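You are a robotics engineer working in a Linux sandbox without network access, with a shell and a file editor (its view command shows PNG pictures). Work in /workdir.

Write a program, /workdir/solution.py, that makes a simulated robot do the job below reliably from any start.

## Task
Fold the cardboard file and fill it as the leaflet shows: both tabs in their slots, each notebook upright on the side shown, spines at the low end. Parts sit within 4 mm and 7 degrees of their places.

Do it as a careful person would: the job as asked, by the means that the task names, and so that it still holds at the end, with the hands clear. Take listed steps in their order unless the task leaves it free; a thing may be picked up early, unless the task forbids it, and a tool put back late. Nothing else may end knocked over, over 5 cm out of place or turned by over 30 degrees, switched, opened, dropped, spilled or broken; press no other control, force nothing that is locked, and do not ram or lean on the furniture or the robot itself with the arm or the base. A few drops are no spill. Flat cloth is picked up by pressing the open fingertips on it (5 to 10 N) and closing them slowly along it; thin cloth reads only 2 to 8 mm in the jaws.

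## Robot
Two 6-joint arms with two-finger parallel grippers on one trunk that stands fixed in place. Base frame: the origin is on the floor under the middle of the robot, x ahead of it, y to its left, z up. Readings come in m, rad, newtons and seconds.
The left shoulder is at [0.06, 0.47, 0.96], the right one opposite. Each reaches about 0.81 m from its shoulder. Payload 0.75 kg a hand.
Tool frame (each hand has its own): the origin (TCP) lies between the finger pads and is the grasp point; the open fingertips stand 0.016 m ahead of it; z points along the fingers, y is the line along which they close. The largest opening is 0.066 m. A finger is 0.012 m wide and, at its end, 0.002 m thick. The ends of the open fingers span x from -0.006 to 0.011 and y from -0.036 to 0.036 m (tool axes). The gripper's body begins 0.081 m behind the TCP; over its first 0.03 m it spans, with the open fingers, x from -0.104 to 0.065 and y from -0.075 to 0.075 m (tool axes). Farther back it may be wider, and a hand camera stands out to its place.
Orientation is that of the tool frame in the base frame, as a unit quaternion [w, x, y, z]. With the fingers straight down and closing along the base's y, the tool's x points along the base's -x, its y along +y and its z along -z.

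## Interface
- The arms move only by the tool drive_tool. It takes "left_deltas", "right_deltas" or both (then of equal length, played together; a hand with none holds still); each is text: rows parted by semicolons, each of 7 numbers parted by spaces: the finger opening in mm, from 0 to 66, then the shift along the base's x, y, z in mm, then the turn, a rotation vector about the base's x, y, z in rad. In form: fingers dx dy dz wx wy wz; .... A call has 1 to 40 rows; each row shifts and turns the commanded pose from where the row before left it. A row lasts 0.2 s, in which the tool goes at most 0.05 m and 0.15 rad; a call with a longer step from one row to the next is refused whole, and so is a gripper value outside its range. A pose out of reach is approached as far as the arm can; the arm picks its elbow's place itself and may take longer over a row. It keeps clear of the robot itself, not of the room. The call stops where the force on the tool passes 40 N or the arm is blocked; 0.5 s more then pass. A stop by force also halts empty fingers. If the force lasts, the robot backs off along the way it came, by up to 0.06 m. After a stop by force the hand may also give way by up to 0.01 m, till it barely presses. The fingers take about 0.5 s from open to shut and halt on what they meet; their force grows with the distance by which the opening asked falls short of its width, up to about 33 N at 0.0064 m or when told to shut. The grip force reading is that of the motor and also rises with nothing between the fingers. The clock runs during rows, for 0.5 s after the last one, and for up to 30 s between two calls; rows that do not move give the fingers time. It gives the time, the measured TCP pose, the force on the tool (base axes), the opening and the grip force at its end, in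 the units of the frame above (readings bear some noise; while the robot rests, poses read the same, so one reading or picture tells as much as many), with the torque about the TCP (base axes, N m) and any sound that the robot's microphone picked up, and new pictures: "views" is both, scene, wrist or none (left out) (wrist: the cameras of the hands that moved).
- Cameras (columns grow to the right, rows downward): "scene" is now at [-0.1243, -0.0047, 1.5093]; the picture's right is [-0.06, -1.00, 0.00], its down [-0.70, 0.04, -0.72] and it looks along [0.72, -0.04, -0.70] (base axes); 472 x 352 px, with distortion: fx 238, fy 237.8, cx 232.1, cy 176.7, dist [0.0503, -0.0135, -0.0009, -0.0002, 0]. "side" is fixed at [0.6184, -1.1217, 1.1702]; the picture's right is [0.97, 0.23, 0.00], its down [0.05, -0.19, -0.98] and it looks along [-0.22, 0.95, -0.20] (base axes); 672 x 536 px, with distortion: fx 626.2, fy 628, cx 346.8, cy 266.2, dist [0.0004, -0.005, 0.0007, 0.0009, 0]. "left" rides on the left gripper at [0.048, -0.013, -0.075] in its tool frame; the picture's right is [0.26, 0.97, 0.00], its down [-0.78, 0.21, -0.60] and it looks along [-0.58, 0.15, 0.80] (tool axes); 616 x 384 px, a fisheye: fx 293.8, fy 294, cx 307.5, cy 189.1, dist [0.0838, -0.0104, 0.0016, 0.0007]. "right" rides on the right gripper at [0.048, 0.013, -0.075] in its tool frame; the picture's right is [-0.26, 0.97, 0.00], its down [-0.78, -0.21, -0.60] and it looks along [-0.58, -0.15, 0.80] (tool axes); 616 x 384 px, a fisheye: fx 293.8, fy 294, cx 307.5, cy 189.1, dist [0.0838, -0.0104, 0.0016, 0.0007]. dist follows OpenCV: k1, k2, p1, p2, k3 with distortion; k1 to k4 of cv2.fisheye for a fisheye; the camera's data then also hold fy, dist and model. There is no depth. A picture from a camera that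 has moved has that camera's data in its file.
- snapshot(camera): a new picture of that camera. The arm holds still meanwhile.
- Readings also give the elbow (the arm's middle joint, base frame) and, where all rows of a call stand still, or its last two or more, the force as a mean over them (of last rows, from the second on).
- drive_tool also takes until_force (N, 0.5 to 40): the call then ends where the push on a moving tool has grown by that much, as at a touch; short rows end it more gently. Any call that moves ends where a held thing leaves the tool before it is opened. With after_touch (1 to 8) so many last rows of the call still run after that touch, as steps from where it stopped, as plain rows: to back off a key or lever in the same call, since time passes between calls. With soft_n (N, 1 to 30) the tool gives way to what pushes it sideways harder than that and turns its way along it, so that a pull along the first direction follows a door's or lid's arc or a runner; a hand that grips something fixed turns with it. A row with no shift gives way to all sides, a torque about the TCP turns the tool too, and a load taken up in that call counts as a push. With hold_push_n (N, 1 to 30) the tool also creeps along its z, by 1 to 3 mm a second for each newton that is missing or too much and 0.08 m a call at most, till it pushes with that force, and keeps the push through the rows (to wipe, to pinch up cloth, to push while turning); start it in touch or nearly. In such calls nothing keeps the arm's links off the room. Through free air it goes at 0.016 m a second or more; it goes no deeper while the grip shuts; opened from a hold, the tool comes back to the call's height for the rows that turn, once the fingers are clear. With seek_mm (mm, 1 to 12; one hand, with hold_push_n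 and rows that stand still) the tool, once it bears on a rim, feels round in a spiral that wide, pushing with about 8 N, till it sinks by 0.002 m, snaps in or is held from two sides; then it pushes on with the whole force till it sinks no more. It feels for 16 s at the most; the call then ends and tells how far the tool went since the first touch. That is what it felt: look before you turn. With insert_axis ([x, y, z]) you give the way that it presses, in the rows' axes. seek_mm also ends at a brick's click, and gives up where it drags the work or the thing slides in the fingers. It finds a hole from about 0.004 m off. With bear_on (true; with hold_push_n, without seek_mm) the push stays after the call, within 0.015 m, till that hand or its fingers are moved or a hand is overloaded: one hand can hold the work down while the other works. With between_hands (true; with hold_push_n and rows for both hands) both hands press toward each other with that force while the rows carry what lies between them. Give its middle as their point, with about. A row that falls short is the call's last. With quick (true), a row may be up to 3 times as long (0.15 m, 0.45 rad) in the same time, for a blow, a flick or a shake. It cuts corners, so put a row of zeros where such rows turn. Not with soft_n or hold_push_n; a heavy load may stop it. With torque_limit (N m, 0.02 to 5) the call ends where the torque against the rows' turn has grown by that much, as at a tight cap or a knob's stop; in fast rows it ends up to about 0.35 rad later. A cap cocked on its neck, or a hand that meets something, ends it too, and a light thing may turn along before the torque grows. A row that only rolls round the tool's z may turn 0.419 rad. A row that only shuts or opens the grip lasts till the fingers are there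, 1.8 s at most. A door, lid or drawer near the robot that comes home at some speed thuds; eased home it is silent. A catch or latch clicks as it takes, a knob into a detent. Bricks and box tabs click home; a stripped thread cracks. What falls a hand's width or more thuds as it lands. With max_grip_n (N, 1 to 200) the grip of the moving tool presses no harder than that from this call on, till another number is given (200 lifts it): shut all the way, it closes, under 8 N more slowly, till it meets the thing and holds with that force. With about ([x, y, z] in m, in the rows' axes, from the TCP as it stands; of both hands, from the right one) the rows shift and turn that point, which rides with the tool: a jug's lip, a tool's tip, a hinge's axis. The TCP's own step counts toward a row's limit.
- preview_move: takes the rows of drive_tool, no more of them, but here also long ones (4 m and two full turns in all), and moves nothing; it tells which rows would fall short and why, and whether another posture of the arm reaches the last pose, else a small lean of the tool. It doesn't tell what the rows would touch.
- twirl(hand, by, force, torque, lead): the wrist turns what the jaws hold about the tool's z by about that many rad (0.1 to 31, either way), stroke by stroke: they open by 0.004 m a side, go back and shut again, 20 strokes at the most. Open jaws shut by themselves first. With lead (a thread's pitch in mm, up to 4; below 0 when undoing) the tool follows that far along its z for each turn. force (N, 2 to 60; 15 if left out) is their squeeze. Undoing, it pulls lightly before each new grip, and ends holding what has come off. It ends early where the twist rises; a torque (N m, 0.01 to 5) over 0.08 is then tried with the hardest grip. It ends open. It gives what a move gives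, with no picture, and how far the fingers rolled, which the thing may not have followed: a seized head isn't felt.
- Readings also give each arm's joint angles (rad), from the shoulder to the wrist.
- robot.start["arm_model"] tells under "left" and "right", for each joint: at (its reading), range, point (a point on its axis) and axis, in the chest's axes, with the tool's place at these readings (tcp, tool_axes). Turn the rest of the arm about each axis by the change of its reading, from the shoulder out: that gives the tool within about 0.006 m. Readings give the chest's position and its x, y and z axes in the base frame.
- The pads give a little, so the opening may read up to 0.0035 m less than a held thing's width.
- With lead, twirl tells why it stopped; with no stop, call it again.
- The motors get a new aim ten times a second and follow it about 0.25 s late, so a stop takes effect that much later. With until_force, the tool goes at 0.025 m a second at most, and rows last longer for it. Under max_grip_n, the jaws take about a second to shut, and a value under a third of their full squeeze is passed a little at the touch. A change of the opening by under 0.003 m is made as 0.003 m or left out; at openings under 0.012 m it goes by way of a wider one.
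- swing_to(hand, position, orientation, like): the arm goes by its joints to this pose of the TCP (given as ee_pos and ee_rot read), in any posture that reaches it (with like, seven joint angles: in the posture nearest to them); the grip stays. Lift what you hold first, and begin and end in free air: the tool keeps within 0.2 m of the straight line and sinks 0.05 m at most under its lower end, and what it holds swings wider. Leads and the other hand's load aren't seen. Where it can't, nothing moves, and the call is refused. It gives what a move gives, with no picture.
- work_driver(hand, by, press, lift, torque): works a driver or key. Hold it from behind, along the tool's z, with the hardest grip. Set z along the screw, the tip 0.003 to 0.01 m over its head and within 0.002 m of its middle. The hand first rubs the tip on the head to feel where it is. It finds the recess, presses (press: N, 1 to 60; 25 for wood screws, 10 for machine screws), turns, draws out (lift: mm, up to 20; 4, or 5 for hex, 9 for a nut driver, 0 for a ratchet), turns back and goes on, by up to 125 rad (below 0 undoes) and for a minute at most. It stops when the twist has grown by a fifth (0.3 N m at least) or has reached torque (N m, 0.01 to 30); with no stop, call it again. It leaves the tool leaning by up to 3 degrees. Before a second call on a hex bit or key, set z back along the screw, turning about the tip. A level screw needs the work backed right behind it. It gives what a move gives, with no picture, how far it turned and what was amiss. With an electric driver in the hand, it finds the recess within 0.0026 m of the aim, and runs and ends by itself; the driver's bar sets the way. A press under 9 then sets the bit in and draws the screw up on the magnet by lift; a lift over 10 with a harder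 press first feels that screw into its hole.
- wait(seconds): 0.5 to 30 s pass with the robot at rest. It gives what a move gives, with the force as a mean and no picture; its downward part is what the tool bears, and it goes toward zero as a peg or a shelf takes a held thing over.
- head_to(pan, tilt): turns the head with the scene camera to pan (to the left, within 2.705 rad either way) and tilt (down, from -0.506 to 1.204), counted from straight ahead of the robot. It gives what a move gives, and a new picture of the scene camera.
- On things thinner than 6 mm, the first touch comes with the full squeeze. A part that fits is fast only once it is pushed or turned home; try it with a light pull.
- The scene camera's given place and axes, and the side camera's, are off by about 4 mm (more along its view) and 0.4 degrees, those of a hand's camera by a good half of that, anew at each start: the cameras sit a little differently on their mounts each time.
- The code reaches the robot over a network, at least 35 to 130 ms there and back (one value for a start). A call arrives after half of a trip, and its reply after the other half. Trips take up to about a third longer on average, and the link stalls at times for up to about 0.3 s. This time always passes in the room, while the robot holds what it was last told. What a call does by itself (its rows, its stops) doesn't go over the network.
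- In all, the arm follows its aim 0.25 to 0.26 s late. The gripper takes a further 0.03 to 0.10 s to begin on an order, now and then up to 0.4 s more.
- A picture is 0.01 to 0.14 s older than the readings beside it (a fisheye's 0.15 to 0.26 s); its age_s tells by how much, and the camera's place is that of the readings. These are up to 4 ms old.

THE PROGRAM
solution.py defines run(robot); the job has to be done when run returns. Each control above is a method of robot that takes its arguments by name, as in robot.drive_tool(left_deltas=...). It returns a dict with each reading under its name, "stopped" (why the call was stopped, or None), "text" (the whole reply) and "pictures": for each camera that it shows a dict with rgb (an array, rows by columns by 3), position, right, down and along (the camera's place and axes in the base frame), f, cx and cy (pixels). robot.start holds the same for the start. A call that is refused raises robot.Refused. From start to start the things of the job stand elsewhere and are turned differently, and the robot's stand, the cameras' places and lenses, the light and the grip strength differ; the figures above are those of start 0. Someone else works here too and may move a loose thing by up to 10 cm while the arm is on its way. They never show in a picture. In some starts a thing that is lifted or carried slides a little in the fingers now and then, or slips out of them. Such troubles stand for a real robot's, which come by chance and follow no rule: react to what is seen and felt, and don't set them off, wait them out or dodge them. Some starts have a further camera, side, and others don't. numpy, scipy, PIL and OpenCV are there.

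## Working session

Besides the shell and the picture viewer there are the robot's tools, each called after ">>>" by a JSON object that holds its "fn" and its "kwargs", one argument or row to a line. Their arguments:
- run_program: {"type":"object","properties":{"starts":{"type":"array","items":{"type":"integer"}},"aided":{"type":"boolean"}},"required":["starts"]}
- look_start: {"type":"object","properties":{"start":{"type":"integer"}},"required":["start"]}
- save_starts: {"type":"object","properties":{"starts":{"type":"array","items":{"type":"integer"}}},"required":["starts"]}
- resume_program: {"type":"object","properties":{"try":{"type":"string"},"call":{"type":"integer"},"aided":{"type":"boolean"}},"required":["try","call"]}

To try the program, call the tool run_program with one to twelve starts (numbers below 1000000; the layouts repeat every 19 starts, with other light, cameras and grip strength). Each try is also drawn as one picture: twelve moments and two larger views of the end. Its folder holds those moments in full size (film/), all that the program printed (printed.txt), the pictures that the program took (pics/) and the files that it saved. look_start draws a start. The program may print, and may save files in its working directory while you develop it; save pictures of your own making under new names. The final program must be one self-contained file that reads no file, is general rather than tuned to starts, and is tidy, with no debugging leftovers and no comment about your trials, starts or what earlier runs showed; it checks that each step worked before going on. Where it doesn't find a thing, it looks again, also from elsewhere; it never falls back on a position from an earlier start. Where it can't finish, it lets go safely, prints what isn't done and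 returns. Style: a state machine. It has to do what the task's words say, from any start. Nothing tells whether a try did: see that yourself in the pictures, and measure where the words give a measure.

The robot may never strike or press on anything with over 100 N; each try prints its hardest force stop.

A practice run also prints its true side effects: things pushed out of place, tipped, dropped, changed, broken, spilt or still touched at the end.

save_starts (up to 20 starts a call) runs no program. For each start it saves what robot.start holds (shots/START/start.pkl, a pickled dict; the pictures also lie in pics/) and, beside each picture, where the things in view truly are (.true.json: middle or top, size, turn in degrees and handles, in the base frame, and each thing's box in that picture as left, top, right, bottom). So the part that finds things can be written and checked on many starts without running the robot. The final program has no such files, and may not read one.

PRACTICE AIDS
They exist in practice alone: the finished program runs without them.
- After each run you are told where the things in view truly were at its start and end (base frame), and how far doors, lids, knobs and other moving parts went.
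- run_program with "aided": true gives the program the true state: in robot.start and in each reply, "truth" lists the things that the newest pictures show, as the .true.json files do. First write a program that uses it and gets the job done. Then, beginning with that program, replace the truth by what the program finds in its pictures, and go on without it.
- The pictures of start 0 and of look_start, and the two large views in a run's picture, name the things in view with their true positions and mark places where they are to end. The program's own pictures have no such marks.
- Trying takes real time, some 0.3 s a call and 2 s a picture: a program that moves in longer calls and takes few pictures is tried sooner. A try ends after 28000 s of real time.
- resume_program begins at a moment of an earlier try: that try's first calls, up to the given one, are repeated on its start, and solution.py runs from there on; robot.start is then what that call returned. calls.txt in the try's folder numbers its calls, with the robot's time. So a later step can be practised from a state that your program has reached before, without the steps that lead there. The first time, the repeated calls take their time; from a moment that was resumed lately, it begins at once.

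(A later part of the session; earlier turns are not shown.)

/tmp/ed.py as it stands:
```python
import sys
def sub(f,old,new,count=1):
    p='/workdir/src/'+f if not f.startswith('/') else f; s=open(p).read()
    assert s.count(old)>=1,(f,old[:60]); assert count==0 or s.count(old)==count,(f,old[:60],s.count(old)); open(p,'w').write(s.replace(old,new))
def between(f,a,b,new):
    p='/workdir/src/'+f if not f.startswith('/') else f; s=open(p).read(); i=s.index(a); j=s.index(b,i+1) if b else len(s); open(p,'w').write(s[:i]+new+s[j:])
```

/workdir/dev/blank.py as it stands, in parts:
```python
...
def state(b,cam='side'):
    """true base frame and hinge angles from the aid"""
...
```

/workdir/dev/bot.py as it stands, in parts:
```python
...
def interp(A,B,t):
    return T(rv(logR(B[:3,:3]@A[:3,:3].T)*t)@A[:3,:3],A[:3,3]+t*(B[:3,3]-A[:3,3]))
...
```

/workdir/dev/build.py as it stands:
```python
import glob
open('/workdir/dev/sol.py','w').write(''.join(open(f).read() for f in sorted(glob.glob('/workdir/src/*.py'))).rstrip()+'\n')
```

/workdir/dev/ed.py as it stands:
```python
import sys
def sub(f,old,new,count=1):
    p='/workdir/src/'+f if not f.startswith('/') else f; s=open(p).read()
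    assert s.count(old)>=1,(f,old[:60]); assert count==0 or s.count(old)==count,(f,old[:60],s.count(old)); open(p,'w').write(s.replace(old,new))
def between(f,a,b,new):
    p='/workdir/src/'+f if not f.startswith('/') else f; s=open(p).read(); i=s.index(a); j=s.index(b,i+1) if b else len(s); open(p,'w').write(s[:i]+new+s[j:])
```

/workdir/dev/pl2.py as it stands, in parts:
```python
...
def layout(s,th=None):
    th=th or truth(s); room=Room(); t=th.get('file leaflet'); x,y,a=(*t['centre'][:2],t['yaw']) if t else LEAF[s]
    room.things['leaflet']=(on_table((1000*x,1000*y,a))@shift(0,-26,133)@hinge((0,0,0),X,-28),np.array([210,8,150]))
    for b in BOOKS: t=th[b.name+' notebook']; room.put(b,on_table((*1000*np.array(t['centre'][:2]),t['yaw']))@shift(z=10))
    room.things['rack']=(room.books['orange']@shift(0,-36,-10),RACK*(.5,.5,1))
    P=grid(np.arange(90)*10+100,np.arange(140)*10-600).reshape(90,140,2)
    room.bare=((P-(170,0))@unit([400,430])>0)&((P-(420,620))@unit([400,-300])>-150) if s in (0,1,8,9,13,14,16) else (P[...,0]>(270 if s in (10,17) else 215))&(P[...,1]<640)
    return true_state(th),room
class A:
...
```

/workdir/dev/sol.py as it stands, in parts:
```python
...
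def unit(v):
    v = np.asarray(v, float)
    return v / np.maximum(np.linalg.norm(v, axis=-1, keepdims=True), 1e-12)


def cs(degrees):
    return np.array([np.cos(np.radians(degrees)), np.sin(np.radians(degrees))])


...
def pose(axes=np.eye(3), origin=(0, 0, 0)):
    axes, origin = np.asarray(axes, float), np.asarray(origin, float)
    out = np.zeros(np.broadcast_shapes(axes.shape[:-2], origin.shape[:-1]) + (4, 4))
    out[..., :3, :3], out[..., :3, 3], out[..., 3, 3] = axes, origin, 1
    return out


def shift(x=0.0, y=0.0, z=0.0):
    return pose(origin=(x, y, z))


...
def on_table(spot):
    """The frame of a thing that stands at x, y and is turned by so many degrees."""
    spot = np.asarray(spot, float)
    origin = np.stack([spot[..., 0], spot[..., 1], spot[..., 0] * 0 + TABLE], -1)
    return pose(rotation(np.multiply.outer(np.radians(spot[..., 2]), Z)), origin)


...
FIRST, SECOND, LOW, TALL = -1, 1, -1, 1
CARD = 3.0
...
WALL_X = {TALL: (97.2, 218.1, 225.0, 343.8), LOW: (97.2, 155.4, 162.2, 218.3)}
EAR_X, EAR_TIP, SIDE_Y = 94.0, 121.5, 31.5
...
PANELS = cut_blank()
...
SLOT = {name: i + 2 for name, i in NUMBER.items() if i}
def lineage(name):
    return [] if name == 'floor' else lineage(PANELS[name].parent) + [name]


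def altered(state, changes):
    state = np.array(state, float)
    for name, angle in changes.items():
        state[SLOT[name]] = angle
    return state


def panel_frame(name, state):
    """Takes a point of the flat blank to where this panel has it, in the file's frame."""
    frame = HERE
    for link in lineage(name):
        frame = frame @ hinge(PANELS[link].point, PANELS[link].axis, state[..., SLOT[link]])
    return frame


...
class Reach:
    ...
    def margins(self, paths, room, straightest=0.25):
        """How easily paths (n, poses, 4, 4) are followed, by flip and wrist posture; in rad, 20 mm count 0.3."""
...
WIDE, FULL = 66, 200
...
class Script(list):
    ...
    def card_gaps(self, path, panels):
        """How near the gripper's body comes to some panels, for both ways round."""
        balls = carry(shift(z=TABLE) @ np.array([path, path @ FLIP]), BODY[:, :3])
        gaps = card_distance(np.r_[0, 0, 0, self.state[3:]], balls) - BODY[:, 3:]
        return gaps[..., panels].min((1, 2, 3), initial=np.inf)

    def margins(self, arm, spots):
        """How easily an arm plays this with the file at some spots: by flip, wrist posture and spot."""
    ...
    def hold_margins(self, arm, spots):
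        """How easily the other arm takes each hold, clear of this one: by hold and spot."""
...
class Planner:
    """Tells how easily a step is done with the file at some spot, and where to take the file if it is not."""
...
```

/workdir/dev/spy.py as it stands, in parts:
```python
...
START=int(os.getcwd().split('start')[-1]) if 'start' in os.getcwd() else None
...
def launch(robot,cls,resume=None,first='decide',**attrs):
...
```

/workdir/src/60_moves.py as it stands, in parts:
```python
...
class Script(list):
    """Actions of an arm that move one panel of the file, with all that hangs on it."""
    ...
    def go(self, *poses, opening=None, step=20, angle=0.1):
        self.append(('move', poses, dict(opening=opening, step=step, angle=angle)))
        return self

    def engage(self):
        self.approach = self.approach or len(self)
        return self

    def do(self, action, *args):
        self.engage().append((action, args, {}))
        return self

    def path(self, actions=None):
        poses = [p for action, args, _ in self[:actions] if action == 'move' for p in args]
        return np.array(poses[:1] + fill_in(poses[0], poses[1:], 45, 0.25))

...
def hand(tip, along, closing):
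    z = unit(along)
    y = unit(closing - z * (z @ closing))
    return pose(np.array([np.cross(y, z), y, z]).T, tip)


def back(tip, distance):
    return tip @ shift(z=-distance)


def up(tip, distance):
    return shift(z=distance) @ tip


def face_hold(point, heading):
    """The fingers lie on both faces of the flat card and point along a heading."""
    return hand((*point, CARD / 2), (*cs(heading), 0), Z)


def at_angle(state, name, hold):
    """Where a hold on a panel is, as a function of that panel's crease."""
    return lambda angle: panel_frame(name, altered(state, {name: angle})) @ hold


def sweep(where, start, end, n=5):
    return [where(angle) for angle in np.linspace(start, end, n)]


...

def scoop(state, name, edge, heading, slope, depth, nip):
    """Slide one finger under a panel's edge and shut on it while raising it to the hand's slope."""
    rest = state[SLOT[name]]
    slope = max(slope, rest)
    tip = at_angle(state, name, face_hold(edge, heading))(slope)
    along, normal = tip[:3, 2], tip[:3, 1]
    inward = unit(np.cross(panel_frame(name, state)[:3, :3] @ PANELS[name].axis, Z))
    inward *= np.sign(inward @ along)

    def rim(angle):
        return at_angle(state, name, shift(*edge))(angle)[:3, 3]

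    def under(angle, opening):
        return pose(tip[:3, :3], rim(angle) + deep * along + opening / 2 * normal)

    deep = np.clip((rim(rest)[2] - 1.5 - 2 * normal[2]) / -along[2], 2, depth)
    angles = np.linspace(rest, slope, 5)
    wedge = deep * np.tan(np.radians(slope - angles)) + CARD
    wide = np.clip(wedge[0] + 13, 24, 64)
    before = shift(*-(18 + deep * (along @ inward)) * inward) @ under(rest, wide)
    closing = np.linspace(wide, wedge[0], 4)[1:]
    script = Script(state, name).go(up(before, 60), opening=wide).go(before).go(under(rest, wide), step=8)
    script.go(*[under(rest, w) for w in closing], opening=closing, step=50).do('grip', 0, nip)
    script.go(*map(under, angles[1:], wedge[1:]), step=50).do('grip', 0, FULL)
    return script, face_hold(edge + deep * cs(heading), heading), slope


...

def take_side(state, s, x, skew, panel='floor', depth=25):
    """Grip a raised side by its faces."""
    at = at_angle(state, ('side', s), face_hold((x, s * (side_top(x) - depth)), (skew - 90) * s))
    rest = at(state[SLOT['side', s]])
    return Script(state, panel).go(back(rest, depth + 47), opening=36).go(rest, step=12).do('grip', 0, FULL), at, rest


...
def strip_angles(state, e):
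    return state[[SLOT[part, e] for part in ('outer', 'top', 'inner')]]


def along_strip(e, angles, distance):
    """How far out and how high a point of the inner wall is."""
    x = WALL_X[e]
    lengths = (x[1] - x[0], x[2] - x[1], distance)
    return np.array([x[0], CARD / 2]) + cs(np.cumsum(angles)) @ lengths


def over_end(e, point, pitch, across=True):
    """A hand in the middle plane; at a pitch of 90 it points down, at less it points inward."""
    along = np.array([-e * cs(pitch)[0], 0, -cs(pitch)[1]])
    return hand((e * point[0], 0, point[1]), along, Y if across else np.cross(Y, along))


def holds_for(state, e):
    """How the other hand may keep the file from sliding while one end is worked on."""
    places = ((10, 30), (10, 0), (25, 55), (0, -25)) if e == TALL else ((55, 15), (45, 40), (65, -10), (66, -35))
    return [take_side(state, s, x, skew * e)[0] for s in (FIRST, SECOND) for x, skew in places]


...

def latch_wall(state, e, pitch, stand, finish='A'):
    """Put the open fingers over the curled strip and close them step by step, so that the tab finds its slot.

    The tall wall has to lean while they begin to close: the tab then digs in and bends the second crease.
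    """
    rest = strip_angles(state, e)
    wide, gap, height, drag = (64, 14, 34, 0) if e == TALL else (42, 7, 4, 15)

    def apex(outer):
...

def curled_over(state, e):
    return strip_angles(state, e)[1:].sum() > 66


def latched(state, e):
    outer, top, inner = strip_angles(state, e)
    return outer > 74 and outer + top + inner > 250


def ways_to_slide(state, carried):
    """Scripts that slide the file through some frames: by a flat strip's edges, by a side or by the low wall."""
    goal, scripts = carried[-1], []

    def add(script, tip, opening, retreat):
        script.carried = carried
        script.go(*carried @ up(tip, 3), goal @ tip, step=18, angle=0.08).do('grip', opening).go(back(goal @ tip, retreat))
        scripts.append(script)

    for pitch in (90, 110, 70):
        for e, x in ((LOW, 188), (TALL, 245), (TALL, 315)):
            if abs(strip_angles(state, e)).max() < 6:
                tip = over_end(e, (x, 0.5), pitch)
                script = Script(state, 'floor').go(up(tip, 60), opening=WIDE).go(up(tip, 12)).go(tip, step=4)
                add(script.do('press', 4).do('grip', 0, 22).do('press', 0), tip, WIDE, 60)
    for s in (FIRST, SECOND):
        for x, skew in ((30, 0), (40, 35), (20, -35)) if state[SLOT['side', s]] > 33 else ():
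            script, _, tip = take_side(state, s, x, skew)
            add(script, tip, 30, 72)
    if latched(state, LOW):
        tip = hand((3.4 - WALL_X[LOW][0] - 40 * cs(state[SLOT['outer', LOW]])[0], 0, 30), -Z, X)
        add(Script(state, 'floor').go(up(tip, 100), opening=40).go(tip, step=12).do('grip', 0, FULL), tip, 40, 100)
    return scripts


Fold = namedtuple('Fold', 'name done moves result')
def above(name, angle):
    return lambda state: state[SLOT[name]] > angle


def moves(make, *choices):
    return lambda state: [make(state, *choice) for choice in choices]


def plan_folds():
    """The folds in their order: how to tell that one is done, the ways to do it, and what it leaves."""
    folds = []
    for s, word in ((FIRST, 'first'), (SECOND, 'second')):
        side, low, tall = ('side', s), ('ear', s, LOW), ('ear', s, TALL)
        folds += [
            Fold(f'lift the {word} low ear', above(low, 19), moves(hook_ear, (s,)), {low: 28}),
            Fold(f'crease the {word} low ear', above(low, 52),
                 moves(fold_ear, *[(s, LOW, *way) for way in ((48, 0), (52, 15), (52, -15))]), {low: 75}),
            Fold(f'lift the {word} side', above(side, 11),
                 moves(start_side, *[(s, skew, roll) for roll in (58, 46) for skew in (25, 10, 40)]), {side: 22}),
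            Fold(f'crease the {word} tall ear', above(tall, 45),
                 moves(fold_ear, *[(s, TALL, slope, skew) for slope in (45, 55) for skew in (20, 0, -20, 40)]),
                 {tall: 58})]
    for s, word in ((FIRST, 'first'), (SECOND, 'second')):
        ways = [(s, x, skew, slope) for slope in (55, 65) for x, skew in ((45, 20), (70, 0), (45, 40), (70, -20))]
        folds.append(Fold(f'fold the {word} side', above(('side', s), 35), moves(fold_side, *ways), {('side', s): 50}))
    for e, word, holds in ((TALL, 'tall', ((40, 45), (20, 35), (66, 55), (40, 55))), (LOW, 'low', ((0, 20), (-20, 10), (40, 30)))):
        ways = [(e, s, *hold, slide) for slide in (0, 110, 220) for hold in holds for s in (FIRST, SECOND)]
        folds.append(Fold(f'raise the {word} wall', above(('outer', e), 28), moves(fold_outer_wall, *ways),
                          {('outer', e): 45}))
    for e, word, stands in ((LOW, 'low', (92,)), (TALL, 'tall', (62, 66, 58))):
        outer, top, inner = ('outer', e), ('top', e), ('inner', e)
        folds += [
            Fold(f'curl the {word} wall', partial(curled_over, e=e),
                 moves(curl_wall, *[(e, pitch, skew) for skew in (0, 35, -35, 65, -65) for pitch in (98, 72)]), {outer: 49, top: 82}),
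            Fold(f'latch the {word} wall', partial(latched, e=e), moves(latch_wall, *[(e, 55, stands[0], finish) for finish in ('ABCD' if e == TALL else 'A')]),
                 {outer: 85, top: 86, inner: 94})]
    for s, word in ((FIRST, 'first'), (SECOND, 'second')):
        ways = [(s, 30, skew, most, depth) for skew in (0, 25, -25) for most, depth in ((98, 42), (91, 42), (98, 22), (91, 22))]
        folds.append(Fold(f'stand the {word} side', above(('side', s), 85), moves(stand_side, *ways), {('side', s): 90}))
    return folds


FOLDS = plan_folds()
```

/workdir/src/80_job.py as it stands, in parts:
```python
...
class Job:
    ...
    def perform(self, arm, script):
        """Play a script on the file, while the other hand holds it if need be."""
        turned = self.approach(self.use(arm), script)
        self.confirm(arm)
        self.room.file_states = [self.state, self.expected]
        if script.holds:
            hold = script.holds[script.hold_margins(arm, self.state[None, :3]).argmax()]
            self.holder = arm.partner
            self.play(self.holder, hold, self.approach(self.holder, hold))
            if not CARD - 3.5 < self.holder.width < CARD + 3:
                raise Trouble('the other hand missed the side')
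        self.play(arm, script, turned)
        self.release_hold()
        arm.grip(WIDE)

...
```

```bash
cd /workdir; cp -r src dev/src_077; cat > dev/e1.py <<'EOF'
import sys; sys.path.insert(0,'/workdir/dev')
from ed import *
f='60_moves.py'
between(f,"def scoop(","def take_side(",'''def scoop(state, name, edge, heading, slope, depth, nip, spare):
    """Slide one finger under a panel's edge and shut on it while raising it to the hand's slope."""
    rest = state[SLOT[name]]
    slope = max(slope, rest)
    tip = at_angle(state, name, face_hold(edge, heading))(slope)
    along, normal = tip[:3, 2], tip[:3, 1]
    inward = unit(np.cross(panel_frame(name, state)[:3, :3] @ PANELS[name].axis, Z))
    inward *= np.sign(inward @ along)

    def rim(angle):
        return at_angle(state, name, shift(*edge))(angle)[:3, 3]

    def under(angle, opening):
        return pose(tip[:3, :3], rim(angle) + deep * along + opening / 2 * normal)

    deep = np.clip((rim(rest)[2] - 1.5 - 2 * normal[2]) / -along[2], 2, depth)
    angles = np.linspace(rest, slope, 5)
    wedge = deep * np.tan(np.radians(slope - angles)) + CARD
    wide = np.clip(wedge[0] + spare, 24, 64)
    before = shift(*-(18 + deep * (along @ inward)) * inward) @ under(rest, wide)
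    closing = np.linspace(wide, wedge[0], 4)[1:]
    script = Script(state, name).go(up(before, 60), opening=wide).go(before).go(under(rest, wide), step=8)
    script.go(*[under(rest, w) for w in closing], opening=closing, step=50).do('grip', 0, nip)
    script.go(*map(under, angles[1:], wedge[1:]), step=50).do('grip', 0, FULL)
    return script, face_hold(edge + deep * cs(heading), heading), slope


def let_go(script, tip, opening, distance):
    return script.do('grip', opening).go(back(tip, distance), up(back(tip, distance), 35))


def start_side(state, s, slope, skew, roll):
    """Roll a flat side up by its low ear, so that a finger fits under it afterwards."""
    side, ear = ('side', s), ('ear', s, LOW)
    script, hold, slope = scoop(state, ear, np.array([-EAR_TIP, 62 * s]), -skew * s, slope, 20, 12, 13)
    script.panel = side

    def at(ear_angle, side_angle):
        return panel_frame(ear, altered(state, {ear: ear_angle, side: side_angle})) @ hold

    end = at(46, 0.38 * roll)
    script.go(at(50, 12), at(40, 25), at(38, roll), angle=0.07).do('pause', 0.5).go(at(38, 0.6 * roll), end)
    return let_go(script, end, 22, 45)


def fold_side(state, s, skew, slope):
    """Fold a side well past upright, or it springs out of the walls later.

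    The fingers lie across the low ear's crease and keep it flat, so that it does not meet the floor.
    """
    name = 'side', s
    script, hold, slope = scoop(state, name, np.array([-93 - skew / 6, 87 * s]), (skew - 90) * s, slope, 28, 22, 22)
    at = at_angle(state, name, hold)
    script.go(*sweep(at, slope, 124, 7)).do('pause', 0.5).go(*sweep(at, 124, 68))
    return let_go(script, at(68), 26, 55)


def press_strip(state, e, x, pitch):
    tip = over_end(e, (x, CARD), pitch)
    return Script(state, 'floor').go(up(tip, 70), opening=0).go(up(tip, 12)).go(tip, step=4).do('press', 10)


def fold_ear(state, s, e, skew):
    """Grip an ear from above and turn it in, while the other hand presses the blank to the table."""
    name, top = ('ear', s, e), 142 if e == TALL else 79
    heading = -s * (90 + e * skew)
    at = at_angle(state, name, face_hold((e * (116 - skew / 4), s * (top - 20)), heading))
    start = at(state[SLOT[name]])
    script = Script(state, name).go(back(start, 65), opening=24).go(start, step=10).do('grip', 0, FULL)
    script.go(*sweep(at, state[SLOT[name]], 122, 8)).do('pause', 0.5).go(*sweep(at, 122, 68))
    if HELD:
        script.holds = [press_strip(state, end, x, pitch) for end, x in ((TALL, 320), (TALL, 200), (LOW, 200)) for pitch in (90, 65)]
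    return script.do('grip', 14).go(back(at(68), 65))


HELD = True


''')
between(f,"def latch_wall(","def curled_over(",'''def straddle_wall(state, e, pitch, stand):
    """Put the open fingers over the curled strip and stand it up between them; gives where the outer one then is."""
    rest = strip_angles(state, e)
    wide, gap, height, drag = (64, 14, 34, 0) if e == TALL else (42, 7, 4, 15)

    def apex(outer):
        return along_strip(e, (outer, 0, 0), WALL_X[e][1] - WALL_X[e][2])

    def over(point, pitch, deep, gap):
        return over_end(e, point + (CARD / 2 + gap - wide / 2) * cs(pitch - 90) - deep * cs(pitch), pitch, False)

    touch = (wide - 6) * np.tan(np.radians(rest.sum() - 90 - pitch))
    deep = max(touch + 8, 0.4 * (wide - 6))
    script = Script(state, ('outer', e)).go(over(apex(rest[0]), pitch, min(touch, 0) - 45, gap), opening=wide)
    script.go(over(apex(rest[0]), pitch, touch - 8, gap), step=12).engage()
    script.go(*[over(apex(rest[0] + t * (stand - rest[0])) - (drag * t, 0), pitch + t * (90 - pitch),
                     deep + t * (0.68 * (wide - 6) - deep), gap * max(0, 1 - 3 * t)) for t in np.linspace(0, 1, 7)], step=8)
    finger = max(WALL_X[e][0] - 4 / 3 * drag, apex(stand)[0] - 2 * drag) + CARD / 2
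    return script.go(upright(e, finger, wide, height), step=6), finger


def upright(e, outer_finger, opening, height):
    return over_end(e, (outer_finger - opening / 2, height), 90, False)


def seat_tab(script, e, finger, height):
    """Let the tab drop into its slot, then stroke down the doubled wall, which takes the inner one home."""
    script.do('grip', 14).go(upright(e, finger, 10, height)).do('grip', 0, 5)
    script.go(upright(e, finger, 10, height - 8), step=2).do('pause', 0.5)
    script.do('grip', 14, FULL).do('grip', 20).do('grip', 40)
    return script.go(upright(e, finger + 18, 40, height), upright(e, finger + 18, 40, 152 if e == TALL else 92))


def latch_low_wall(state, pitch):
    script, finger = straddle_wall(state, LOW, pitch, 92)
    for opening in (33, 29, 26, 22, 19, 16, 13, 10):
        script.go(upright(LOW, finger, opening, 4), opening=opening, step=50)
    return seat_tab(script.do('grip', 0, FULL), LOW, finger, 18)


def latch_tall_wall(state, pitch, stand):
    """The wall leans while the fingers close: the tab then digs in and bends the second crease, but does not jam."""
    def astride(outer, opening):
        point = (WALL_X[TALL][0], CARD / 2) + 34 * cs(outer) + (opening - CARD) / 2 * cs(outer + 90)
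        return over_end(TALL, point, outer, False)

    script, finger = straddle_wall(state, TALL, pitch, stand)
    script.holds, shut = holds_for(state, TALL), WALL_X[TALL][0] + CARD / 2
    script.do('go_on_alone')
    for opening in (57, 52, 47, 42, 37, 33, 29, 26):
        script.go(upright(TALL, np.interp(opening, (10, 116 - stand), (shut, finger)), opening, 34), opening=opening, step=50)
    script.go(astride(72, 26), step=6, angle=0.06)
    for opening in (22, 19, 16, 13):
        script.go(astride(72, opening), opening=opening)
    script.do('grip', 0, FULL).do('press', 8).go(astride(82, 10), astride(94, 10), step=4, angle=0.05).do('pause', 0.5)
    return seat_tab(script.do('grip', 13).do('grip', 0).do('press', 0), TALL, shut, 35)


def stand_side(state, s, x, skew):
    """Bring a side upright, so that its ears slide into the doubled end walls."""
    script, at, _ = take_side(state, s, x, skew, ('side', s), 30)
    script.do('press', 9).go(*sweep(at, state[SLOT['side', s]], 95), step=8).do('pause', 0.5)
    return script.go(at(90)).do('press', 0).do('grip', 24).go(back(at(90), 75))


''')
sub(f,"""    return [take_side(state, s, x, skew * e)[0] for s in (FIRST, SECOND) for x, skew in places]
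""","""    holds = [take_side(state, s, x, skew * e)[0] for s in (FIRST, SECOND) for x, skew in places]
    return holds + [take_low_wall(state, skew)[0] for skew in (0, 30, -30) if e == TALL and latched(state, LOW)]


def take_low_wall(state, skew):
    tip = hand((3.4 - WALL_X[LOW][0] - 40 * cs(state[SLOT['outer', LOW]])[0], 0, 34), (0, cs(skew)[1], -cs(skew)[0]), X)
    return Script(state, 'floor').go(back(tip, 95), opening=40).go(tip, step=12).do('grip', 0, FULL), tip
""")
between(f,"    if latched(state, LOW):\n        tip","    return scripts","""    for skew in (0, 30, -30) if latched(state, LOW) else ():
        add(*take_low_wall(state, skew), 40, 95)
""")
between(f,"    folds = []\n","    for e, word, holds in","""    sides, folds = ((FIRST, 'first'), (SECOND, 'second')), []
    for s, word in sides:
        side, low = ('side', s), ('ear', s, LOW)
        ways = [(s, *way, roll) for roll in (58, 48) for way in ((52, 15), (55, 25), (48, 0), (58, 35))]
        folds += [Fold(f'lift the {word} low ear', above(low, 19), moves(hook_ear, (s,)), {low: 30}),
                  Fold(f'lift the {word} side', above(side, 13), moves(start_side, *ways), {side: 20})]
    for s, word in sides:
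        ways = [(s, skew, slope) for slope in (55, 65) for skew in (45, 30, 58, 15)]
        folds.append(Fold(f'fold the {word} side', above(('side', s), 53), moves(fold_side, *ways), {('side', s): 61}))
    for e, end in ((LOW, 'low'), (TALL, 'tall')):
        for s, word in sides:
            ways = [(s, e, skew) for skew in (15, 35, 0, 50)]
            folds.append(Fold(f'fold the {word} {end} ear', above(('ear', s, e), 45), moves(fold_ear, *ways), {('ear', s, e): 60}))
""")
between(f,"    for e, word, stands in","    return folds","""    latches = {LOW: moves(latch_low_wall, (55,), (62,)),
               TALL: moves(latch_tall_wall, *[(pitch, stand) for pitch in (55, 62) for stand in (62, 66)])}
    for e, word in ((LOW, 'low'), (TALL, 'tall')):
        outer, top, inner = ('outer', e), ('top', e), ('inner', e)
        ways = [(e, pitch, skew) for skew in (0, 35, -35, 65, -65) for pitch in (98, 72)]
        folds += [Fold(f'curl the {word} wall', partial(curled_over, e=e), moves(curl_wall, *ways), {outer: 49, top: 82}),
                  Fold(f'latch the {word} wall', partial(latched, e=e), latches[e], {outer: 84, top: 92, inner: 87})]
    for s, word in sides:
        ways = [(s, x, skew) for x in (30, 0) for skew in (0, 25, -25, 45, -45)]
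        folds.append(Fold(f'stand the {word} side', above(('side', s), 85), moves(stand_side, *ways), {('side', s): 90}))
""")
sub('80_job.py',"if not CARD - 3.5 < self.holder.width < CARD + 3:","if not CARD - 3.5 < self.holder.width < 4 * CARD:")
EOF
python3 dev/e1.py; python3 dev/build.py; cat dev/pl2.py; (timeout 560 python3 dev/pl2.py 17 6 > dev/p1.txt 2>&1 &) ; timeout 560 python3 dev/pl2.py 13 16 > dev/p2.txt 2>&1; sleep 5; cat dev/p1.txt dev/p2.txt | cut -c1-900
```

```text
from cal1 import *
from geo import truth
LEAF={2:(.68,.27,-91),4:(.66,.2,-89),5:(.715,.017,-100),6:(.7,.26,-88),10:(.79,.25,-97),12:(.72,.22,-88),13:(.68,.38,-50),17:(.74,.26,-89)}
def layout(s,th=None):
    th=th or truth(s); room=Room(); t=th.get('file leaflet'); x,y,a=(*t['centre'][:2],t['yaw']) if t else LEAF[s]
    room.things['leaflet']=(on_table((1000*x,1000*y,a))@shift(0,-26,133)@hinge((0,0,0),X,-28),np.array([210,8,150]))
    for b in BOOKS: t=th[b.name+' notebook']; room.put(b,on_table((*1000*np.array(t['centre'][:2]),t['yaw']))@shift(z=10))
    room.things['rack']=(room.books['orange']@shift(0,-36,-10),RACK*(.5,.5,1))
    P=grid(np.arange(90)*10+100,np.arange(140)*10-600).reshape(90,140,2)
    room.bare=((P-(170,0))@unit([400,430])>0)&((P-(420,620))@unit([400,-300])>-150) if s in (0,1,8,9,13,14,16) else (P[...,0]>(270 if s in (10,17) else 215))&(P[...,1]<640)
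    return true_state(th),room
class A:
    def __init__(s,h,room): s.side=h; s.reach=Reach(h); s.room=room
if __name__=='__main__':
  for s in map(int,sys.argv[1:]):
    st,room=layout(s); P=Planner(room,A('left',room),A('right',room)); P.left.partner,P.right.partner=P.right,P.left; txt='START %d %s:'%(s,st[:3].round()); t=time.time(); steps=FOLDS+list(BOOKS); st0=st
    for i,f in enumerate(steps):
        for hop in range(3):
            e=P.ease(f,st,st[None,:3])[:,0]
            if e.max()>EASY: break
            r=P.relocation(steps[i:i+4],st)
            if r is None: break
            st=st.copy(); st[:3]=spot_of(on_table(st[:3])@r[1].carried[-1]); txt+=' >%s%s'%(r[0].side[0],st[:3].round().astype(int))
        k=(np.minimum(e,.3)-.01*np.arange(len(e))).argmax(); txt+=' %d:%d%s'%(i,k,'' if e[k]>EASY else '(%.2f!)'%e[k])
        if isinstance(f,Fold): st=altered(st,f.result)
        else: room.put(f,on_table(st[:3])@f.place)
    print(txt,'%.0fs'%(time.time()-t),flush=True)
START 17 [476. 315. -85.]: 0:0 1:0 2:0 3:1 4:0 >l[ 360  360 -100] 5:1 6:1 7:0 8:0 9:0 10:8 11:4 >l[ 340  160 -100] 12:0 13:0 14:13 >l[420 180 130] 15:0(0.17!) 16:0 17:0 >l[400 100  40] 18:10 19:14 150s
START 6 [ 438.  364. -109.]: 0:0 1:1 >l[420 380 -90] 2:0 3:0 4:0 5:5 >l[ 420  400 -110] 6:1 7:0 8:0 9:2 10:2 11:4 >l[ 320  140 -110] 12:0 13:0 14:13 >l[320 220  40] 15:0(0.17!) 16:1 17:1 18:10 19:22 212s
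START 13 [403. 194. -73.]: 0:0 1:4 2:0 3:1 >l[440 100 -80] 4:0 5:4 6:2 7:0 8:2 >l[ 380  400 -100] 9:0 10:2 11:4 >l[320 140 -90] 12:0 13:0 14:11 >l[300 200  40] 15:0(0.17!) 16:1 17:2 18:12 19:24 388s
```

```bash
cd /workdir; cat dev/p2.txt | tail -1 | cut -c1-500; cat > dev/t1.py <<'EOF'
import sys; sys.path.insert(0,'/workdir/dev')
from pl2 import *
_,room=layout(17)
P=Planner(room,A('left',room),A('right',room)); P.left.partner,P.right.partner=P.right,P.left
st=np.r_[420,180,130,np.zeros(12)]
for f in FOLDS[:15]: st=altered(st,f.result)
f=FOLDS[15]
for sc in f.moves(st):
    path,app=sc.path(),sc.path(sc.approach); still=[sc.panel not in ('floor',*lineage(n)) for n in PANELS]
    print(sc.card_gaps(app,slice(None)).round(),sc.card_gaps(path,still).round(),P.left.reach.margins(on_table(st[None,:3])[:,None]@path,room)[...,0].round(2).tolist(),sc.hold_margins(P.left,st[None,:3])[:,0].round(2).tolist())
EOF
python3 dev/t1.py
```

```text
START 13 [403. 194. -73.]: 0:0 1:4 2:0 3:1 >l[440 100 -80] 4:0 5:4 6:2 7:0 8:2 >l[ 380  400 -100] 9:0 10:2 11:4 >l[320 140 -90] 12:0 13:0 14:11 >l[300 200  40] 15:0(0.17!) 16:1 17:2 18:12 19:24 388s
[85. 85.] [3. 3.] [[-1.0, -1.0], [0.24, -1.0]] [-0.25, -0.25, -0.25, -0.31, 0.3, -0.14, -0.57, -0.31, -0.25, -0.25, -0.25]
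[85. 85.] [3. 3.] [[-1.0, -1.0], [0.24, -1.0]] [-0.25, -0.25, -0.25, -0.31, 0.3, -0.14, -0.57, -0.31, -0.25, -0.25, -0.25]
[79. 79.] [3. 3.] [[0.22, -1.0], [0.24, -1.0]] [-0.25, -0.25, -0.25, -0.31, 0.3, -0.14, -0.57, -0.31, -0.25, -0.25, -0.25]
[79. 79.] [3. 3.] [[0.22, -1.0], [0.24, -1.0]] [-0.25, -0.25, -0.25, -0.31, 0.3, -0.14, -0.57, -0.31, -0.25, -0.25, -0.25]
```

```bash
cd /workdir; cat > dev/e1.py <<'EOF'
import sys; sys.path.insert(0,'/workdir/dev')
from ed import *
f='60_moves.py'
sub(f,"+ 34 * cs(outer) + (opening","+ 38 * cs(outer) + (opening")
sub(f,"TALL, shut, 35)","TALL, shut, 40)")
EOF
python3 dev/e1.py; python3 dev/build.py
cat > solution.py <<'EOF'
import sys; sys.path.insert(0,'/workdir/dev')
from spy import *
def run(robot):
    if START==2:
        for i in (6,7): sol.FOLDS[i]=sol.FOLDS[i]._replace(done=lambda st:True)
    if START==4: sol.HELD=False
    launch(robot,Aided,watch=('latch tall',),stands=2,MOST_TRIES=4,MOST_TROUBLES=4)
EOF
```

```text
(no output)
```

>>> {"fn": "run_program", "kwargs": {
  "starts": [17,13,4,2],
  "aided": true
}}

```text
start 17: the program ran to its end; ended at 322 s after 165 calls; force stops 0; side effects: none; picture: runs/078_start17/film.png
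truly, at the start (base frame, m): cardboard file middle [0.476, 0.315, 0.741], turned -85.0 degrees; orange notebook middle [0.462, -0.075, 0.842], turned -27.0 degrees; green notebook middle [0.429, -0.139, 0.855], turned -27.0 degrees; cardboard file first side tall ear middle [0.395, 0.2, 0.741], turned to 0.0 degrees (shut 90.0, open 0.0); cardboard file first side middle [0.395, 0.297, 0.741], turned to -0.0 degrees (shut 90.0, open 0.0); blue plug middle [0.532, -0.529, 0.746], turned 0.0 degrees; cardboard file tall outer wall middle [0.489, 0.158, 0.741], turned to 0.0 degrees (shut 90.0, open 0.0); cardboard file first side low ear middle [0.408, 0.417, 0.741], turned to 0.0 degrees (shut 90.0, open 0.0); cardboard file tall wall top middle [0.495, 0.094, 0.741], turned to -0.0 degrees (shut 90.0, open 0.0); green plug middle [0.63, -0.527, 0.746], turned 0.0 degrees; cardboard file second side middle [0.558, 0.311, 0.741], turned to -0.0 degrees (shut 90.0, open 0.0); cardboard file low outer wall middle [0.465, 0.441, 0.741], turned to 0.0 degrees (shut 90.0, open 0.0); cardboard file second side tall ear middle [0.574, 0.216, 0.741], turned to 0.0 degrees (shut 90.0, open 0.0); cardboard file low wall top middle [0.462, 0.474, 0.741], turned to -0.0 degrees (shut 90.0, open 0.0); cardboard file second side low ear middle [0.525, 0.427, 0.741], turned to 0.0 degrees (shut 90.0, open 0.0); cardboard file tall inner wall middle [0.5, 0.032, 0.741], turned to -0.0 degrees (shut 90.0, open 0.0)
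truly, at the end (base frame, m): cardboard file middle [0.479, 0.305, 0.741], turned -86.0 degrees; orange notebook middle [0.462, -0.075, 0.842], turned -27.0 degrees; green notebook middle [0.429, -0.139, 0.855], turned -27.0 degrees; cardboard file first side low ear middle [0.431, 0.409, 0.767], turned to 17.2 degrees (shut 90.0, open 0.0); cardboard file second side low ear middle [0.524, 0.414, 0.759], turned to 32.7 degrees (shut 90.0, open 0.0); cardboard file low inner wall middle [0.465, 0.495, 0.742], turned to -0.0 degrees (shut 90.0, open 0.0); cardboard file low wall top middle [0.467, 0.464, 0.742], turned to 1.3 degrees (shut 90.0, open 0.0); cardboard file first side middle [0.426, 0.29, 0.786], turned to 63.9 degrees (shut 90.0, open 0.0); cardboard file low outer wall middle [0.47, 0.431, 0.742], turned to 0.0 degrees (shut 90.0, open 0.0); blue plug middle [0.532, -0.529, 0.746], turned 0.0 degrees; cardboard file second side middle [0.557, 0.299, 0.762], turned to 24.0 degrees (shut 90.0, open 0.0); cardboard file first side tall ear middle [0.43, 0.194, 0.794], turned to 0.0 degrees (shut 90.0, open 0.0); green plug middle [0.63, -0.527, 0.746], turned 0.0 degrees
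truly, parts that move: cardboard file first side tall ear turns from 90 (shut) to 0 (open) degrees: 0 at the start, 0 to 0 on the way, 0 at the end; cardboard file first side turns from 90 (shut) to 0 (open) degrees: -0 at the start, -0 to 121.6 on the way, 63.9 at the end; cardboard file tall outer wall turns from 90 (shut) to 0 (open) degrees: 0 at the start, -0.7 to 0.5 on the way, -0 at the end; cardboard file first side low ear turns from 90 (shut) to 0 (open) degrees: 0 at the start, 0 to 63.7 on the way, 17.2 at the end; cardboard file tall wall top turns from 90 (shut) to 0 (open) degrees: -0 at the start, -0 to -0 on the way, 0 at the end; cardboard file second side turns from 90 (shut) to 0 (open) degrees: -0 at the start, -0 to 55.9 on the way, 24 at the end; cardboard file low outer wall turns from 90 (shut) to 0 (open) degrees: 0 at the start, -2.3 to 0.7 on the way, 0 at the end; cardboard file second side tall ear turns from 90 (shut) to 0 (open) degrees: 0 at the start, 0 to 0 on the way, 0 at the end
Trouble: no room to lift the first low ear
Trouble: no room to lift the first low ear
Trouble: no room to lift the first low ear

start 13: the program ran to its end; ended at 417 s after 213 calls; force stops 1, the hardest at 45 N; side effects: none; picture: runs/078_start13/film.png
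truly, at the start (base frame, m): cardboard file middle [0.403, 0.194, 0.741], turned -73.0 degrees; orange notebook middle [0.687, -0.124, 0.842], turned 24.0 degrees; green notebook middle [0.716, -0.19, 0.855], turned 24.0 degrees; cardboard file first side middle [0.328, 0.159, 0.741], turned to -0.0 degrees (shut 90.0, open 0.0); cardboard file first side tall ear middle [0.348, 0.065, 0.741], turned to 0.0 degrees (shut 90.0, open 0.0); cardboard file tall outer wall middle [0.449, 0.043, 0.741], turned to 0.0 degrees (shut 90.0, open 0.0); cardboard file first side low ear middle [0.316, 0.279, 0.741], turned to 0.0 degrees (shut 90.0, open 0.0); cardboard file second side middle [0.484, 0.206, 0.741], turned to -0.0 degrees (shut 90.0, open 0.0); cardboard file second side tall ear middle [0.52, 0.117, 0.741], turned to 0.0 degrees (shut 90.0, open 0.0); cardboard file low outer wall middle [0.366, 0.315, 0.741], turned to 0.0 degrees (shut 90.0, open 0.0); cardboard file tall inner wall middle [0.485, -0.078, 0.741], turned to -0.0 degrees (shut 90.0, open 0.0); cardboard file tall wall top middle [0.467, -0.019, 0.741], turned to -0.0 degrees (shut 90.0, open 0.0); cardboard file second side low ear middle [0.428, 0.313, 0.741], turned to 0.0 degrees (shut 90.0, open 0.0); cardboard file low wall top middle [0.357, 0.346, 0.741], turned to -0.0 degrees (shut 90.0, open 0.0); cardboard file low inner wall middle [0.348, 0.376, 0.741], turned to -0.0 degrees (shut 90.0, open 0.0); notebook rack middle [0.701, -0.157, 0.775], turned -66.0 degrees
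truly, at the end (base frame, m): cardboard file middle [0.452, 0.076, 0.741], turned -79.0 degrees; orange notebook middle [0.687, -0.124, 0.842], turned 24.0 degrees; green notebook middle [0.716, -0.19, 0.855], turned 24.0 degrees; file leaflet middle [0.689, 0.343, 0.873], turned -49.0 degrees; blue cloth middle [0.459, 0.672, 0.761], its own corners [[0.413, 0.766, 0.741], [0.438, 0.656, 0.741], [0.512, 0.544, 0.741], [0.497, 0.773, 0.744]], 24% lying open; cardboard file low inner wall middle [0.417, 0.263, 0.744], turned to -0.0 degrees (shut 90.0, open 0.0); cardboard file low wall top middle [0.423, 0.232, 0.742], turned to 1.3 degrees (shut 90.0, open 0.0); cardboard file second side low ear middle [0.472, 0.188, 0.767], turned to 18.5 degrees (shut 90.0, open 0.0)
truly, parts that move: cardboard file first side turns from 90 (shut) to 0 (open) degrees: -0 at the start, -0 to 118.6 on the way, 60.5 at the end; cardboard file first side tall ear turns from 90 (shut) to 0 (open) degrees: 0 at the start, 0 to 0.2 on the way, 0.2 at the end; cardboard file tall outer wall turns from 90 (shut) to 0 (open) degrees: 0 at the start, -0.9 to 1.2 on the way, -0 at the end; cardboard file first side low ear turns from 90 (shut) to 0 (open) degrees: 0 at the start, 0 to 63.5 on the way, 22.1 at the end; cardboard file second side turns from 90 (shut) to 0 (open) degrees: -0 at the start, -0 to 119.7 on the way, 62.8 at the end; cardboard file second side tall ear turns from 90 (shut) to 0 (open) degrees: 0 at the start, 0 to 0 on the way, 0 at the end; cardboard file low outer wall turns from 90 (shut) to 0 (open) degrees: 0 at the start, -5.1 to 1.3 on the way, 0.8 at the end; cardboard file tall inner wall turns from 90 (shut) to 0 (open) degrees: -0 at the start, -0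 to 0.1 on the way, 0.1 at the end
Trouble: the hand met something on its way to the card
Trouble: no room to lift the second low ear
Trouble: no room to lift the second low ear
Trouble: no room to lift the second low ear

start 4: the program ran to its end; ended at 418 s after 227 calls; force stops 2, the hardest at 62 N; side effects: none; picture: runs/078_start4/film.png
truly, at the start (base frame, m): cardboard file middle [0.415, 0.301, 0.741], turned -108.0 degrees; orange notebook middle [0.38, -0.111, 0.842], turned -25.0 degrees; green notebook middle [0.349, -0.176, 0.855], turned -25.0 degrees; notebook rack middle [0.364, -0.143, 0.775], turned -115.0 degrees; cardboard file tall inner wall middle [0.325, 0.031, 0.741], turned to -0.0 degrees (shut 90.0, open 0.0); cardboard file tall wall top middle [0.345, 0.091, 0.741], turned to -0.0 degrees (shut 90.0, open 0.0); cardboard file tall outer wall middle [0.365, 0.151, 0.741], turned to 0.0 degrees (shut 90.0, open 0.0); cardboard file first side tall ear middle [0.296, 0.228, 0.741], turned to 0.0 degrees (shut 90.0, open 0.0); cardboard file first side middle [0.334, 0.316, 0.741], turned to -0.0 degrees (shut 90.0, open 0.0); cardboard file second side tall ear middle [0.466, 0.171, 0.741], turned to 0.0 degrees (shut 90.0, open 0.0); cardboard file second side middle [0.489, 0.264, 0.741], turned to -0.0 degrees (shut 90.0, open 0.0); cardboard file first side low ear middle [0.394, 0.421, 0.741], turned to 0.0 degrees (shut 90.0, open 0.0); cardboard file low outer wall middle [0.455, 0.421, 0.741], turned to 0.0 degrees (shut 90.0, open 0.0); cardboard file second side low ear middle [0.504, 0.384, 0.741], turned to 0.0 degrees (shut 90.0, open 0.0); cardboard file low wall top middle [0.465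, 0.452, 0.741], turned to -0.0 degrees (shut 90.0, open 0.0); cardboard file low inner wall middle [0.475, 0.482, 0.741], turned to -0.0 degrees (shut 90.0, open 0.0)
truly, at the end (base frame, m): cardboard file middle [0.388, 0.342, 0.741], turned -99.0 degrees; orange notebook middle [0.38, -0.111, 0.842], turned -25.0 degrees; green notebook middle [0.349, -0.176, 0.855], turned -25.0 degrees; cardboard file second side low ear middle [0.444, 0.441, 0.767], turned to 14.9 degrees (shut 90.0, open 0.0); cardboard file second side middle [0.439, 0.322, 0.786], turned to 63.9 degrees (shut 90.0, open 0.0); cardboard file low outer wall middle [0.407, 0.467, 0.742], turned to 0.9 degrees (shut 90.0, open 0.0); cardboard file first side low ear middle [0.361, 0.454, 0.766], turned to 22.4 degrees (shut 90.0, open 0.0); cardboard file low wall top middle [0.412, 0.499, 0.743], turned to 1.3 degrees (shut 90.0, open 0.0); cardboard file low inner wall middle [0.417, 0.53, 0.744], turned to -0.1 degrees (shut 90.0, open 0.0); cardboard file first side middle [0.326, 0.34, 0.782], turned to 53.7 degrees (shut 90.0, open 0.0); cardboard file second side tall ear middle [0.428, 0.227, 0.794], turned to 0.0 degrees (shut 90.0, open 0.0); file leaflet middle [0.697, 0.23, 0.873], turned -87.0 degrees; cardboard file first side tall ear middle [0.306, 0.246, 0.789], turned to 0.1 degrees (shut 90.0, open 0.0); cardboard file tall outer wall middle [0.364, 0.186, 0.741], turned to -0.0 degrees (shut 90.0, open 0.0); blue plug middle [0.482, -0.579, 0.746], turned 0.0 degrees; cardboard file tall wall top middle [0.354, 0.123, 0.742], turned to 0.1 degrees (shut 90.0, open 0.0)
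truly, parts that move: cardboard file tall inner wall turns from 90 (shut) to 0 (open) degrees: -0 at the start, -0 to 0.1 on the way, 0.1 at the end; cardboard file tall wall top turns from 90 (shut) to 0 (open) degrees: -0 at the start, -0 to 0.1 on the way, 0.1 at the end; cardboard file tall outer wall turns from 90 (shut) to 0 (open) degrees: 0 at the start, -0.9 to 0.9 on the way, -0 at the end; cardboard file first side tall ear turns from 90 (shut) to 0 (open) degrees: 0 at the start, 0 to 0.1 on the way, 0.1 at the end; cardboard file first side turns from 90 (shut) to 0 (open) degrees: -0 at the start, -0 to 104.6 on the way, 53.7 at the end; cardboard file second side tall ear turns from 90 (shut) to 0 (open) degrees: 0 at the start, 0 to 0 on the way, 0 at the end; cardboard file second side turns from 90 (shut) to 0 (open) degrees: -0 at the start, -0 to 123.8 on the way, 63.9 at the end; cardboard file first side low ear turns from 90 (shut) to 0 (open) degrees: 0 at the start, 0 to 65.1 on the way, 22.4 at the end
Trouble: the hand met something on its way to the card
Trouble: the hand met something on its way to the card
Trouble: no room to lift the second low ear
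Trouble: no room to lift the second low ear
Trouble: no room to lift the second low ear

start 2: the program ran to its end; ended at 381 s after 184 calls; force stops 0; side effects: none; picture: runs/078_start2/film.png
truly, at the start (base frame, m): cardboard file middle [0.435, 0.309, 0.741], turned -102.0 degrees; orange notebook middle [0.467, -0.107, 0.842], turned 20.0 degrees; green notebook middle [0.492, -0.174, 0.855], turned 20.0 degrees; blue plug middle [0.482, -0.579, 0.746], turned 0.0 degrees; cardboard file first side tall ear middle [0.325, 0.223, 0.741], turned to 0.0 degrees (shut 90.0, open 0.0); cardboard file first side middle [0.353, 0.315, 0.741], turned to -0.0 degrees (shut 90.0, open 0.0); cardboard file tall outer wall middle [0.402, 0.155, 0.741], turned to 0.0 degrees (shut 90.0, open 0.0); cardboard file tall wall top middle [0.389, 0.092, 0.741], turned to -0.0 degrees (shut 90.0, open 0.0); green plug middle [0.58, -0.577, 0.746], turned 0.0 degrees; cardboard file second side tall ear middle [0.501, 0.186, 0.741], turned to 0.0 degrees (shut 90.0, open 0.0); cardboard file second side middle [0.512, 0.281, 0.741], turned to -0.0 degrees (shut 90.0, open 0.0); cardboard file first side low ear middle [0.4, 0.426, 0.741], turned to 0.0 degrees (shut 90.0, open 0.0); cardboard file tall inner wall middle [0.376, 0.031, 0.741], turned to -0.0 degrees (shut 90.0, open 0.0); cardboard file low outer wall middle [0.461, 0.433, 0.741], turned to 0.0 degrees (shut 90.0, open 0.0); green plug middle [0.632, -0.585, 0.746], turned 0.0 degrees; cardboard file second side low ear middle [0.514, 0.402, 0.741], turned to 0.0 degrees (shut 90.0, open 0.0)
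truly, at the end (base frame, m): cardboard file middle [0.359, 0.275, 0.741], turned -101.0 degrees; orange notebook middle [0.467, -0.107, 0.842], turned 20.0 degrees; green notebook middle [0.492, -0.174, 0.855], turned 20.0 degrees; cardboard file first side low ear middle [0.34, 0.387, 0.767], turned to 16.7 degrees (shut 90.0, open 0.0); cardboard file second side low ear middle [0.432, 0.369, 0.757], turned to 27.4 degrees (shut 90.0, open 0.0); cardboard file low inner wall middle [0.395, 0.462, 0.742], turned to -0.0 degrees (shut 90.0, open 0.0); cardboard file low wall top middle [0.389, 0.431, 0.742], turned to 1.3 degrees (shut 90.0, open 0.0); cardboard file low outer wall middle [0.383, 0.399, 0.742], turned to 0.0 degrees (shut 90.0, open 0.0); blue plug middle [0.482, -0.579, 0.746], turned 0.0 degrees; cardboard file first side middle [0.305, 0.274, 0.786], turned to 63.8 degrees (shut 90.0, open 0.0); green plug middle [0.58, -0.577, 0.746], turned 0.0 degrees; cardboard file second side middle [0.434, 0.249, 0.76], turned to 21.7 degrees (shut 90.0, open 0.0); green plug middle [0.632, -0.585, 0.746], turned 0.0 degrees
truly, parts that move: cardboard file first side tall ear turns from 90 (shut) to 0 (open) degrees: 0 at the start, 0 to 0 on the way, 0 at the end; cardboard file first side turns from 90 (shut) to 0 (open) degrees: -0 at the start, -0 to 121.6 on the way, 63.8 at the end; cardboard file tall outer wall turns from 90 (shut) to 0 (open) degrees: 0 at the start, -0.4 to 0.6 on the way, -0 at the end; cardboard file tall wall top turns from 90 (shut) to 0 (open) degrees: -0 at the start, -0 to 0.1 on the way, 0 at the end; cardboard file second side tall ear turns from 90 (shut) to 0 (open) degrees: 0 at the start, 0 to 0 on the way, 0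 at the end; cardboard file second side turns from 90 (shut) to 0 (open) degrees: -0 at the start, -0 to 50.5 on the way, 21.7 at the end; cardboard file first side low ear turns from 90 (shut) to 0 (open) degrees: 0 at the start, 0 to 55.9 on the way, 16.7 at the end; cardboard file tall inner wall turns from 90 (shut) to 0 (open) degrees: -0 at the start, -0 to -0 on the way, 0 at the end
Trouble: no room to lift the first low ear
Trouble: no room to lift the first low ear
Trouble: no room to lift the first low ear
```

```bash
cd /workdir; dev/o . | cut -c1-150 | grep -v "(look)" | sed -E 's/ L [0-9?\/-]+ T [0-9?\/-]+//'
```

```text
078_start13
 47 begin @403,194,-73 F 0/0/0 S 0/0/0 
 64 lift 1 low ear:0(0.50) @403,192,-73 F 0/32/0 S 0/0/0 
 77 lift 1 side:4(0.40) @403,192,-73 F 0/31/0 S 0/0/0 STOP the force on the tool passed its limit at 45 N RECOVER
 97 lift 1 side:5(0.38) @405,195,-72 F 16/32/0 S 1/0/0 
 114 lift 2 low ear:0(0.56) @409,185,-72 F 16/32/0 S 0/30/0 
 135 lift 2 side:1(0.32) @402,183,-77 F 16/32/0 S 20/30/0 
 152 slide l [440 80 -80] @446,80,-79 F 16/32/0 S 20/30/0 
 174 fold 1 side:0(0.40) @451,80,-79 F 62/22/0 S 20/30/0 
 194 fold 2 side:4(0.39) @452,76,-79 F 60/22/0 S 63/18/0 
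      3 Trouble: no room to lift the second low ear
      1 Trouble: the hand met something on its way to the card
078_start17
 48 begin @475,315,-85 F 0/0/0 S 0/0/0 
 65 lift 1 low ear:0(0.60) @475,311,-85 F 0/30/0 S 0/0/0 
 86 lift 1 side:0(0.43) @475,310,-85 F 23/31/0 S 1/0/0 
 103 lift 2 low ear:0(0.49) @475,308,-85 F 23/31/0 S 0/33/0 
 124 lift 2 side:1(0.29) @475,306,-86 F 23/31/0 S 24/33/0 
 146 fold 1 side:0(0.45) @479,305,-86 F 64/17/0 S 24/33/0 
      3 Trouble: no room to lift the first low ear
078_start2
 51 begin @435,309,-102 F 0/0/0 S 0/0/0 REFUSED swing_to it found no way there; nothing moved
 68 lift 1 low ear:0(0.61) @433,312,-101 F 0/25/0 S 0/0/0 
 89 lift 1 side:0(0.32) @433,307,-100 F 22/26/0 S 1/0/0 
 107 slide l [ 360 300 -100] @361,299,-100 F 22/26/0 S 1/0/0 
 124 lift 2 low ear:0(0.69) @356,281,-100 F 22/26/0 S 0/25/0 
 144 lift 2 side:0(0.44) @355,277,-101 F 22/26/0 S 22/27/0 
 165 fold 1 side:4(0.35) @359,275,-101 F 64/17/0 S 22/27/0 
      3 Trouble: no room to lift the first low ear
078_start4
 49 begin @415,301,-109 F 0/0/0 S 0/0/0 
 66 lift 1 low ear:0(0.57) @412,292,-107 F 0/32/0 S 0/0/0 
 88 lift 1 side:1(0.46) @421,289,-103 F 20/32/0 S 1/0/0 
 106 slide l [ 380 360 -100] @381,357,-100 F 20/32/0 S 1/0/0 
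 123 lift 2 low ear:0(0.61) @379,349,-99 F 20/32/0 S 0/32/0 
 143 lift 2 side:0(0.43) @380,346,-99 F 20/32/0 S 24/32/0 
 157 fold 1 side:0(0.38) @380,346,-99 F 20/32/0 S 24/32/0 STOP the force on the tool passed its limit at 40 N RECOVER
 171 fold 1 side:1(0.30) @380,346,-99 F 20/32/0 S 24/32/0 STOP the force on the tool passed its limit at 62 N RECOVER
 193 fold 1 side:4(0.38) @386,344,-99 F 55/22/0 S 24/32/0 
 215 fold 2 side:1(0.31) @388,342,-99 F 54/22/0 S 64/15/0 
      3 Trouble: no room to lift the second low ear
      2 Trouble: the hand met something on its way to the card
```

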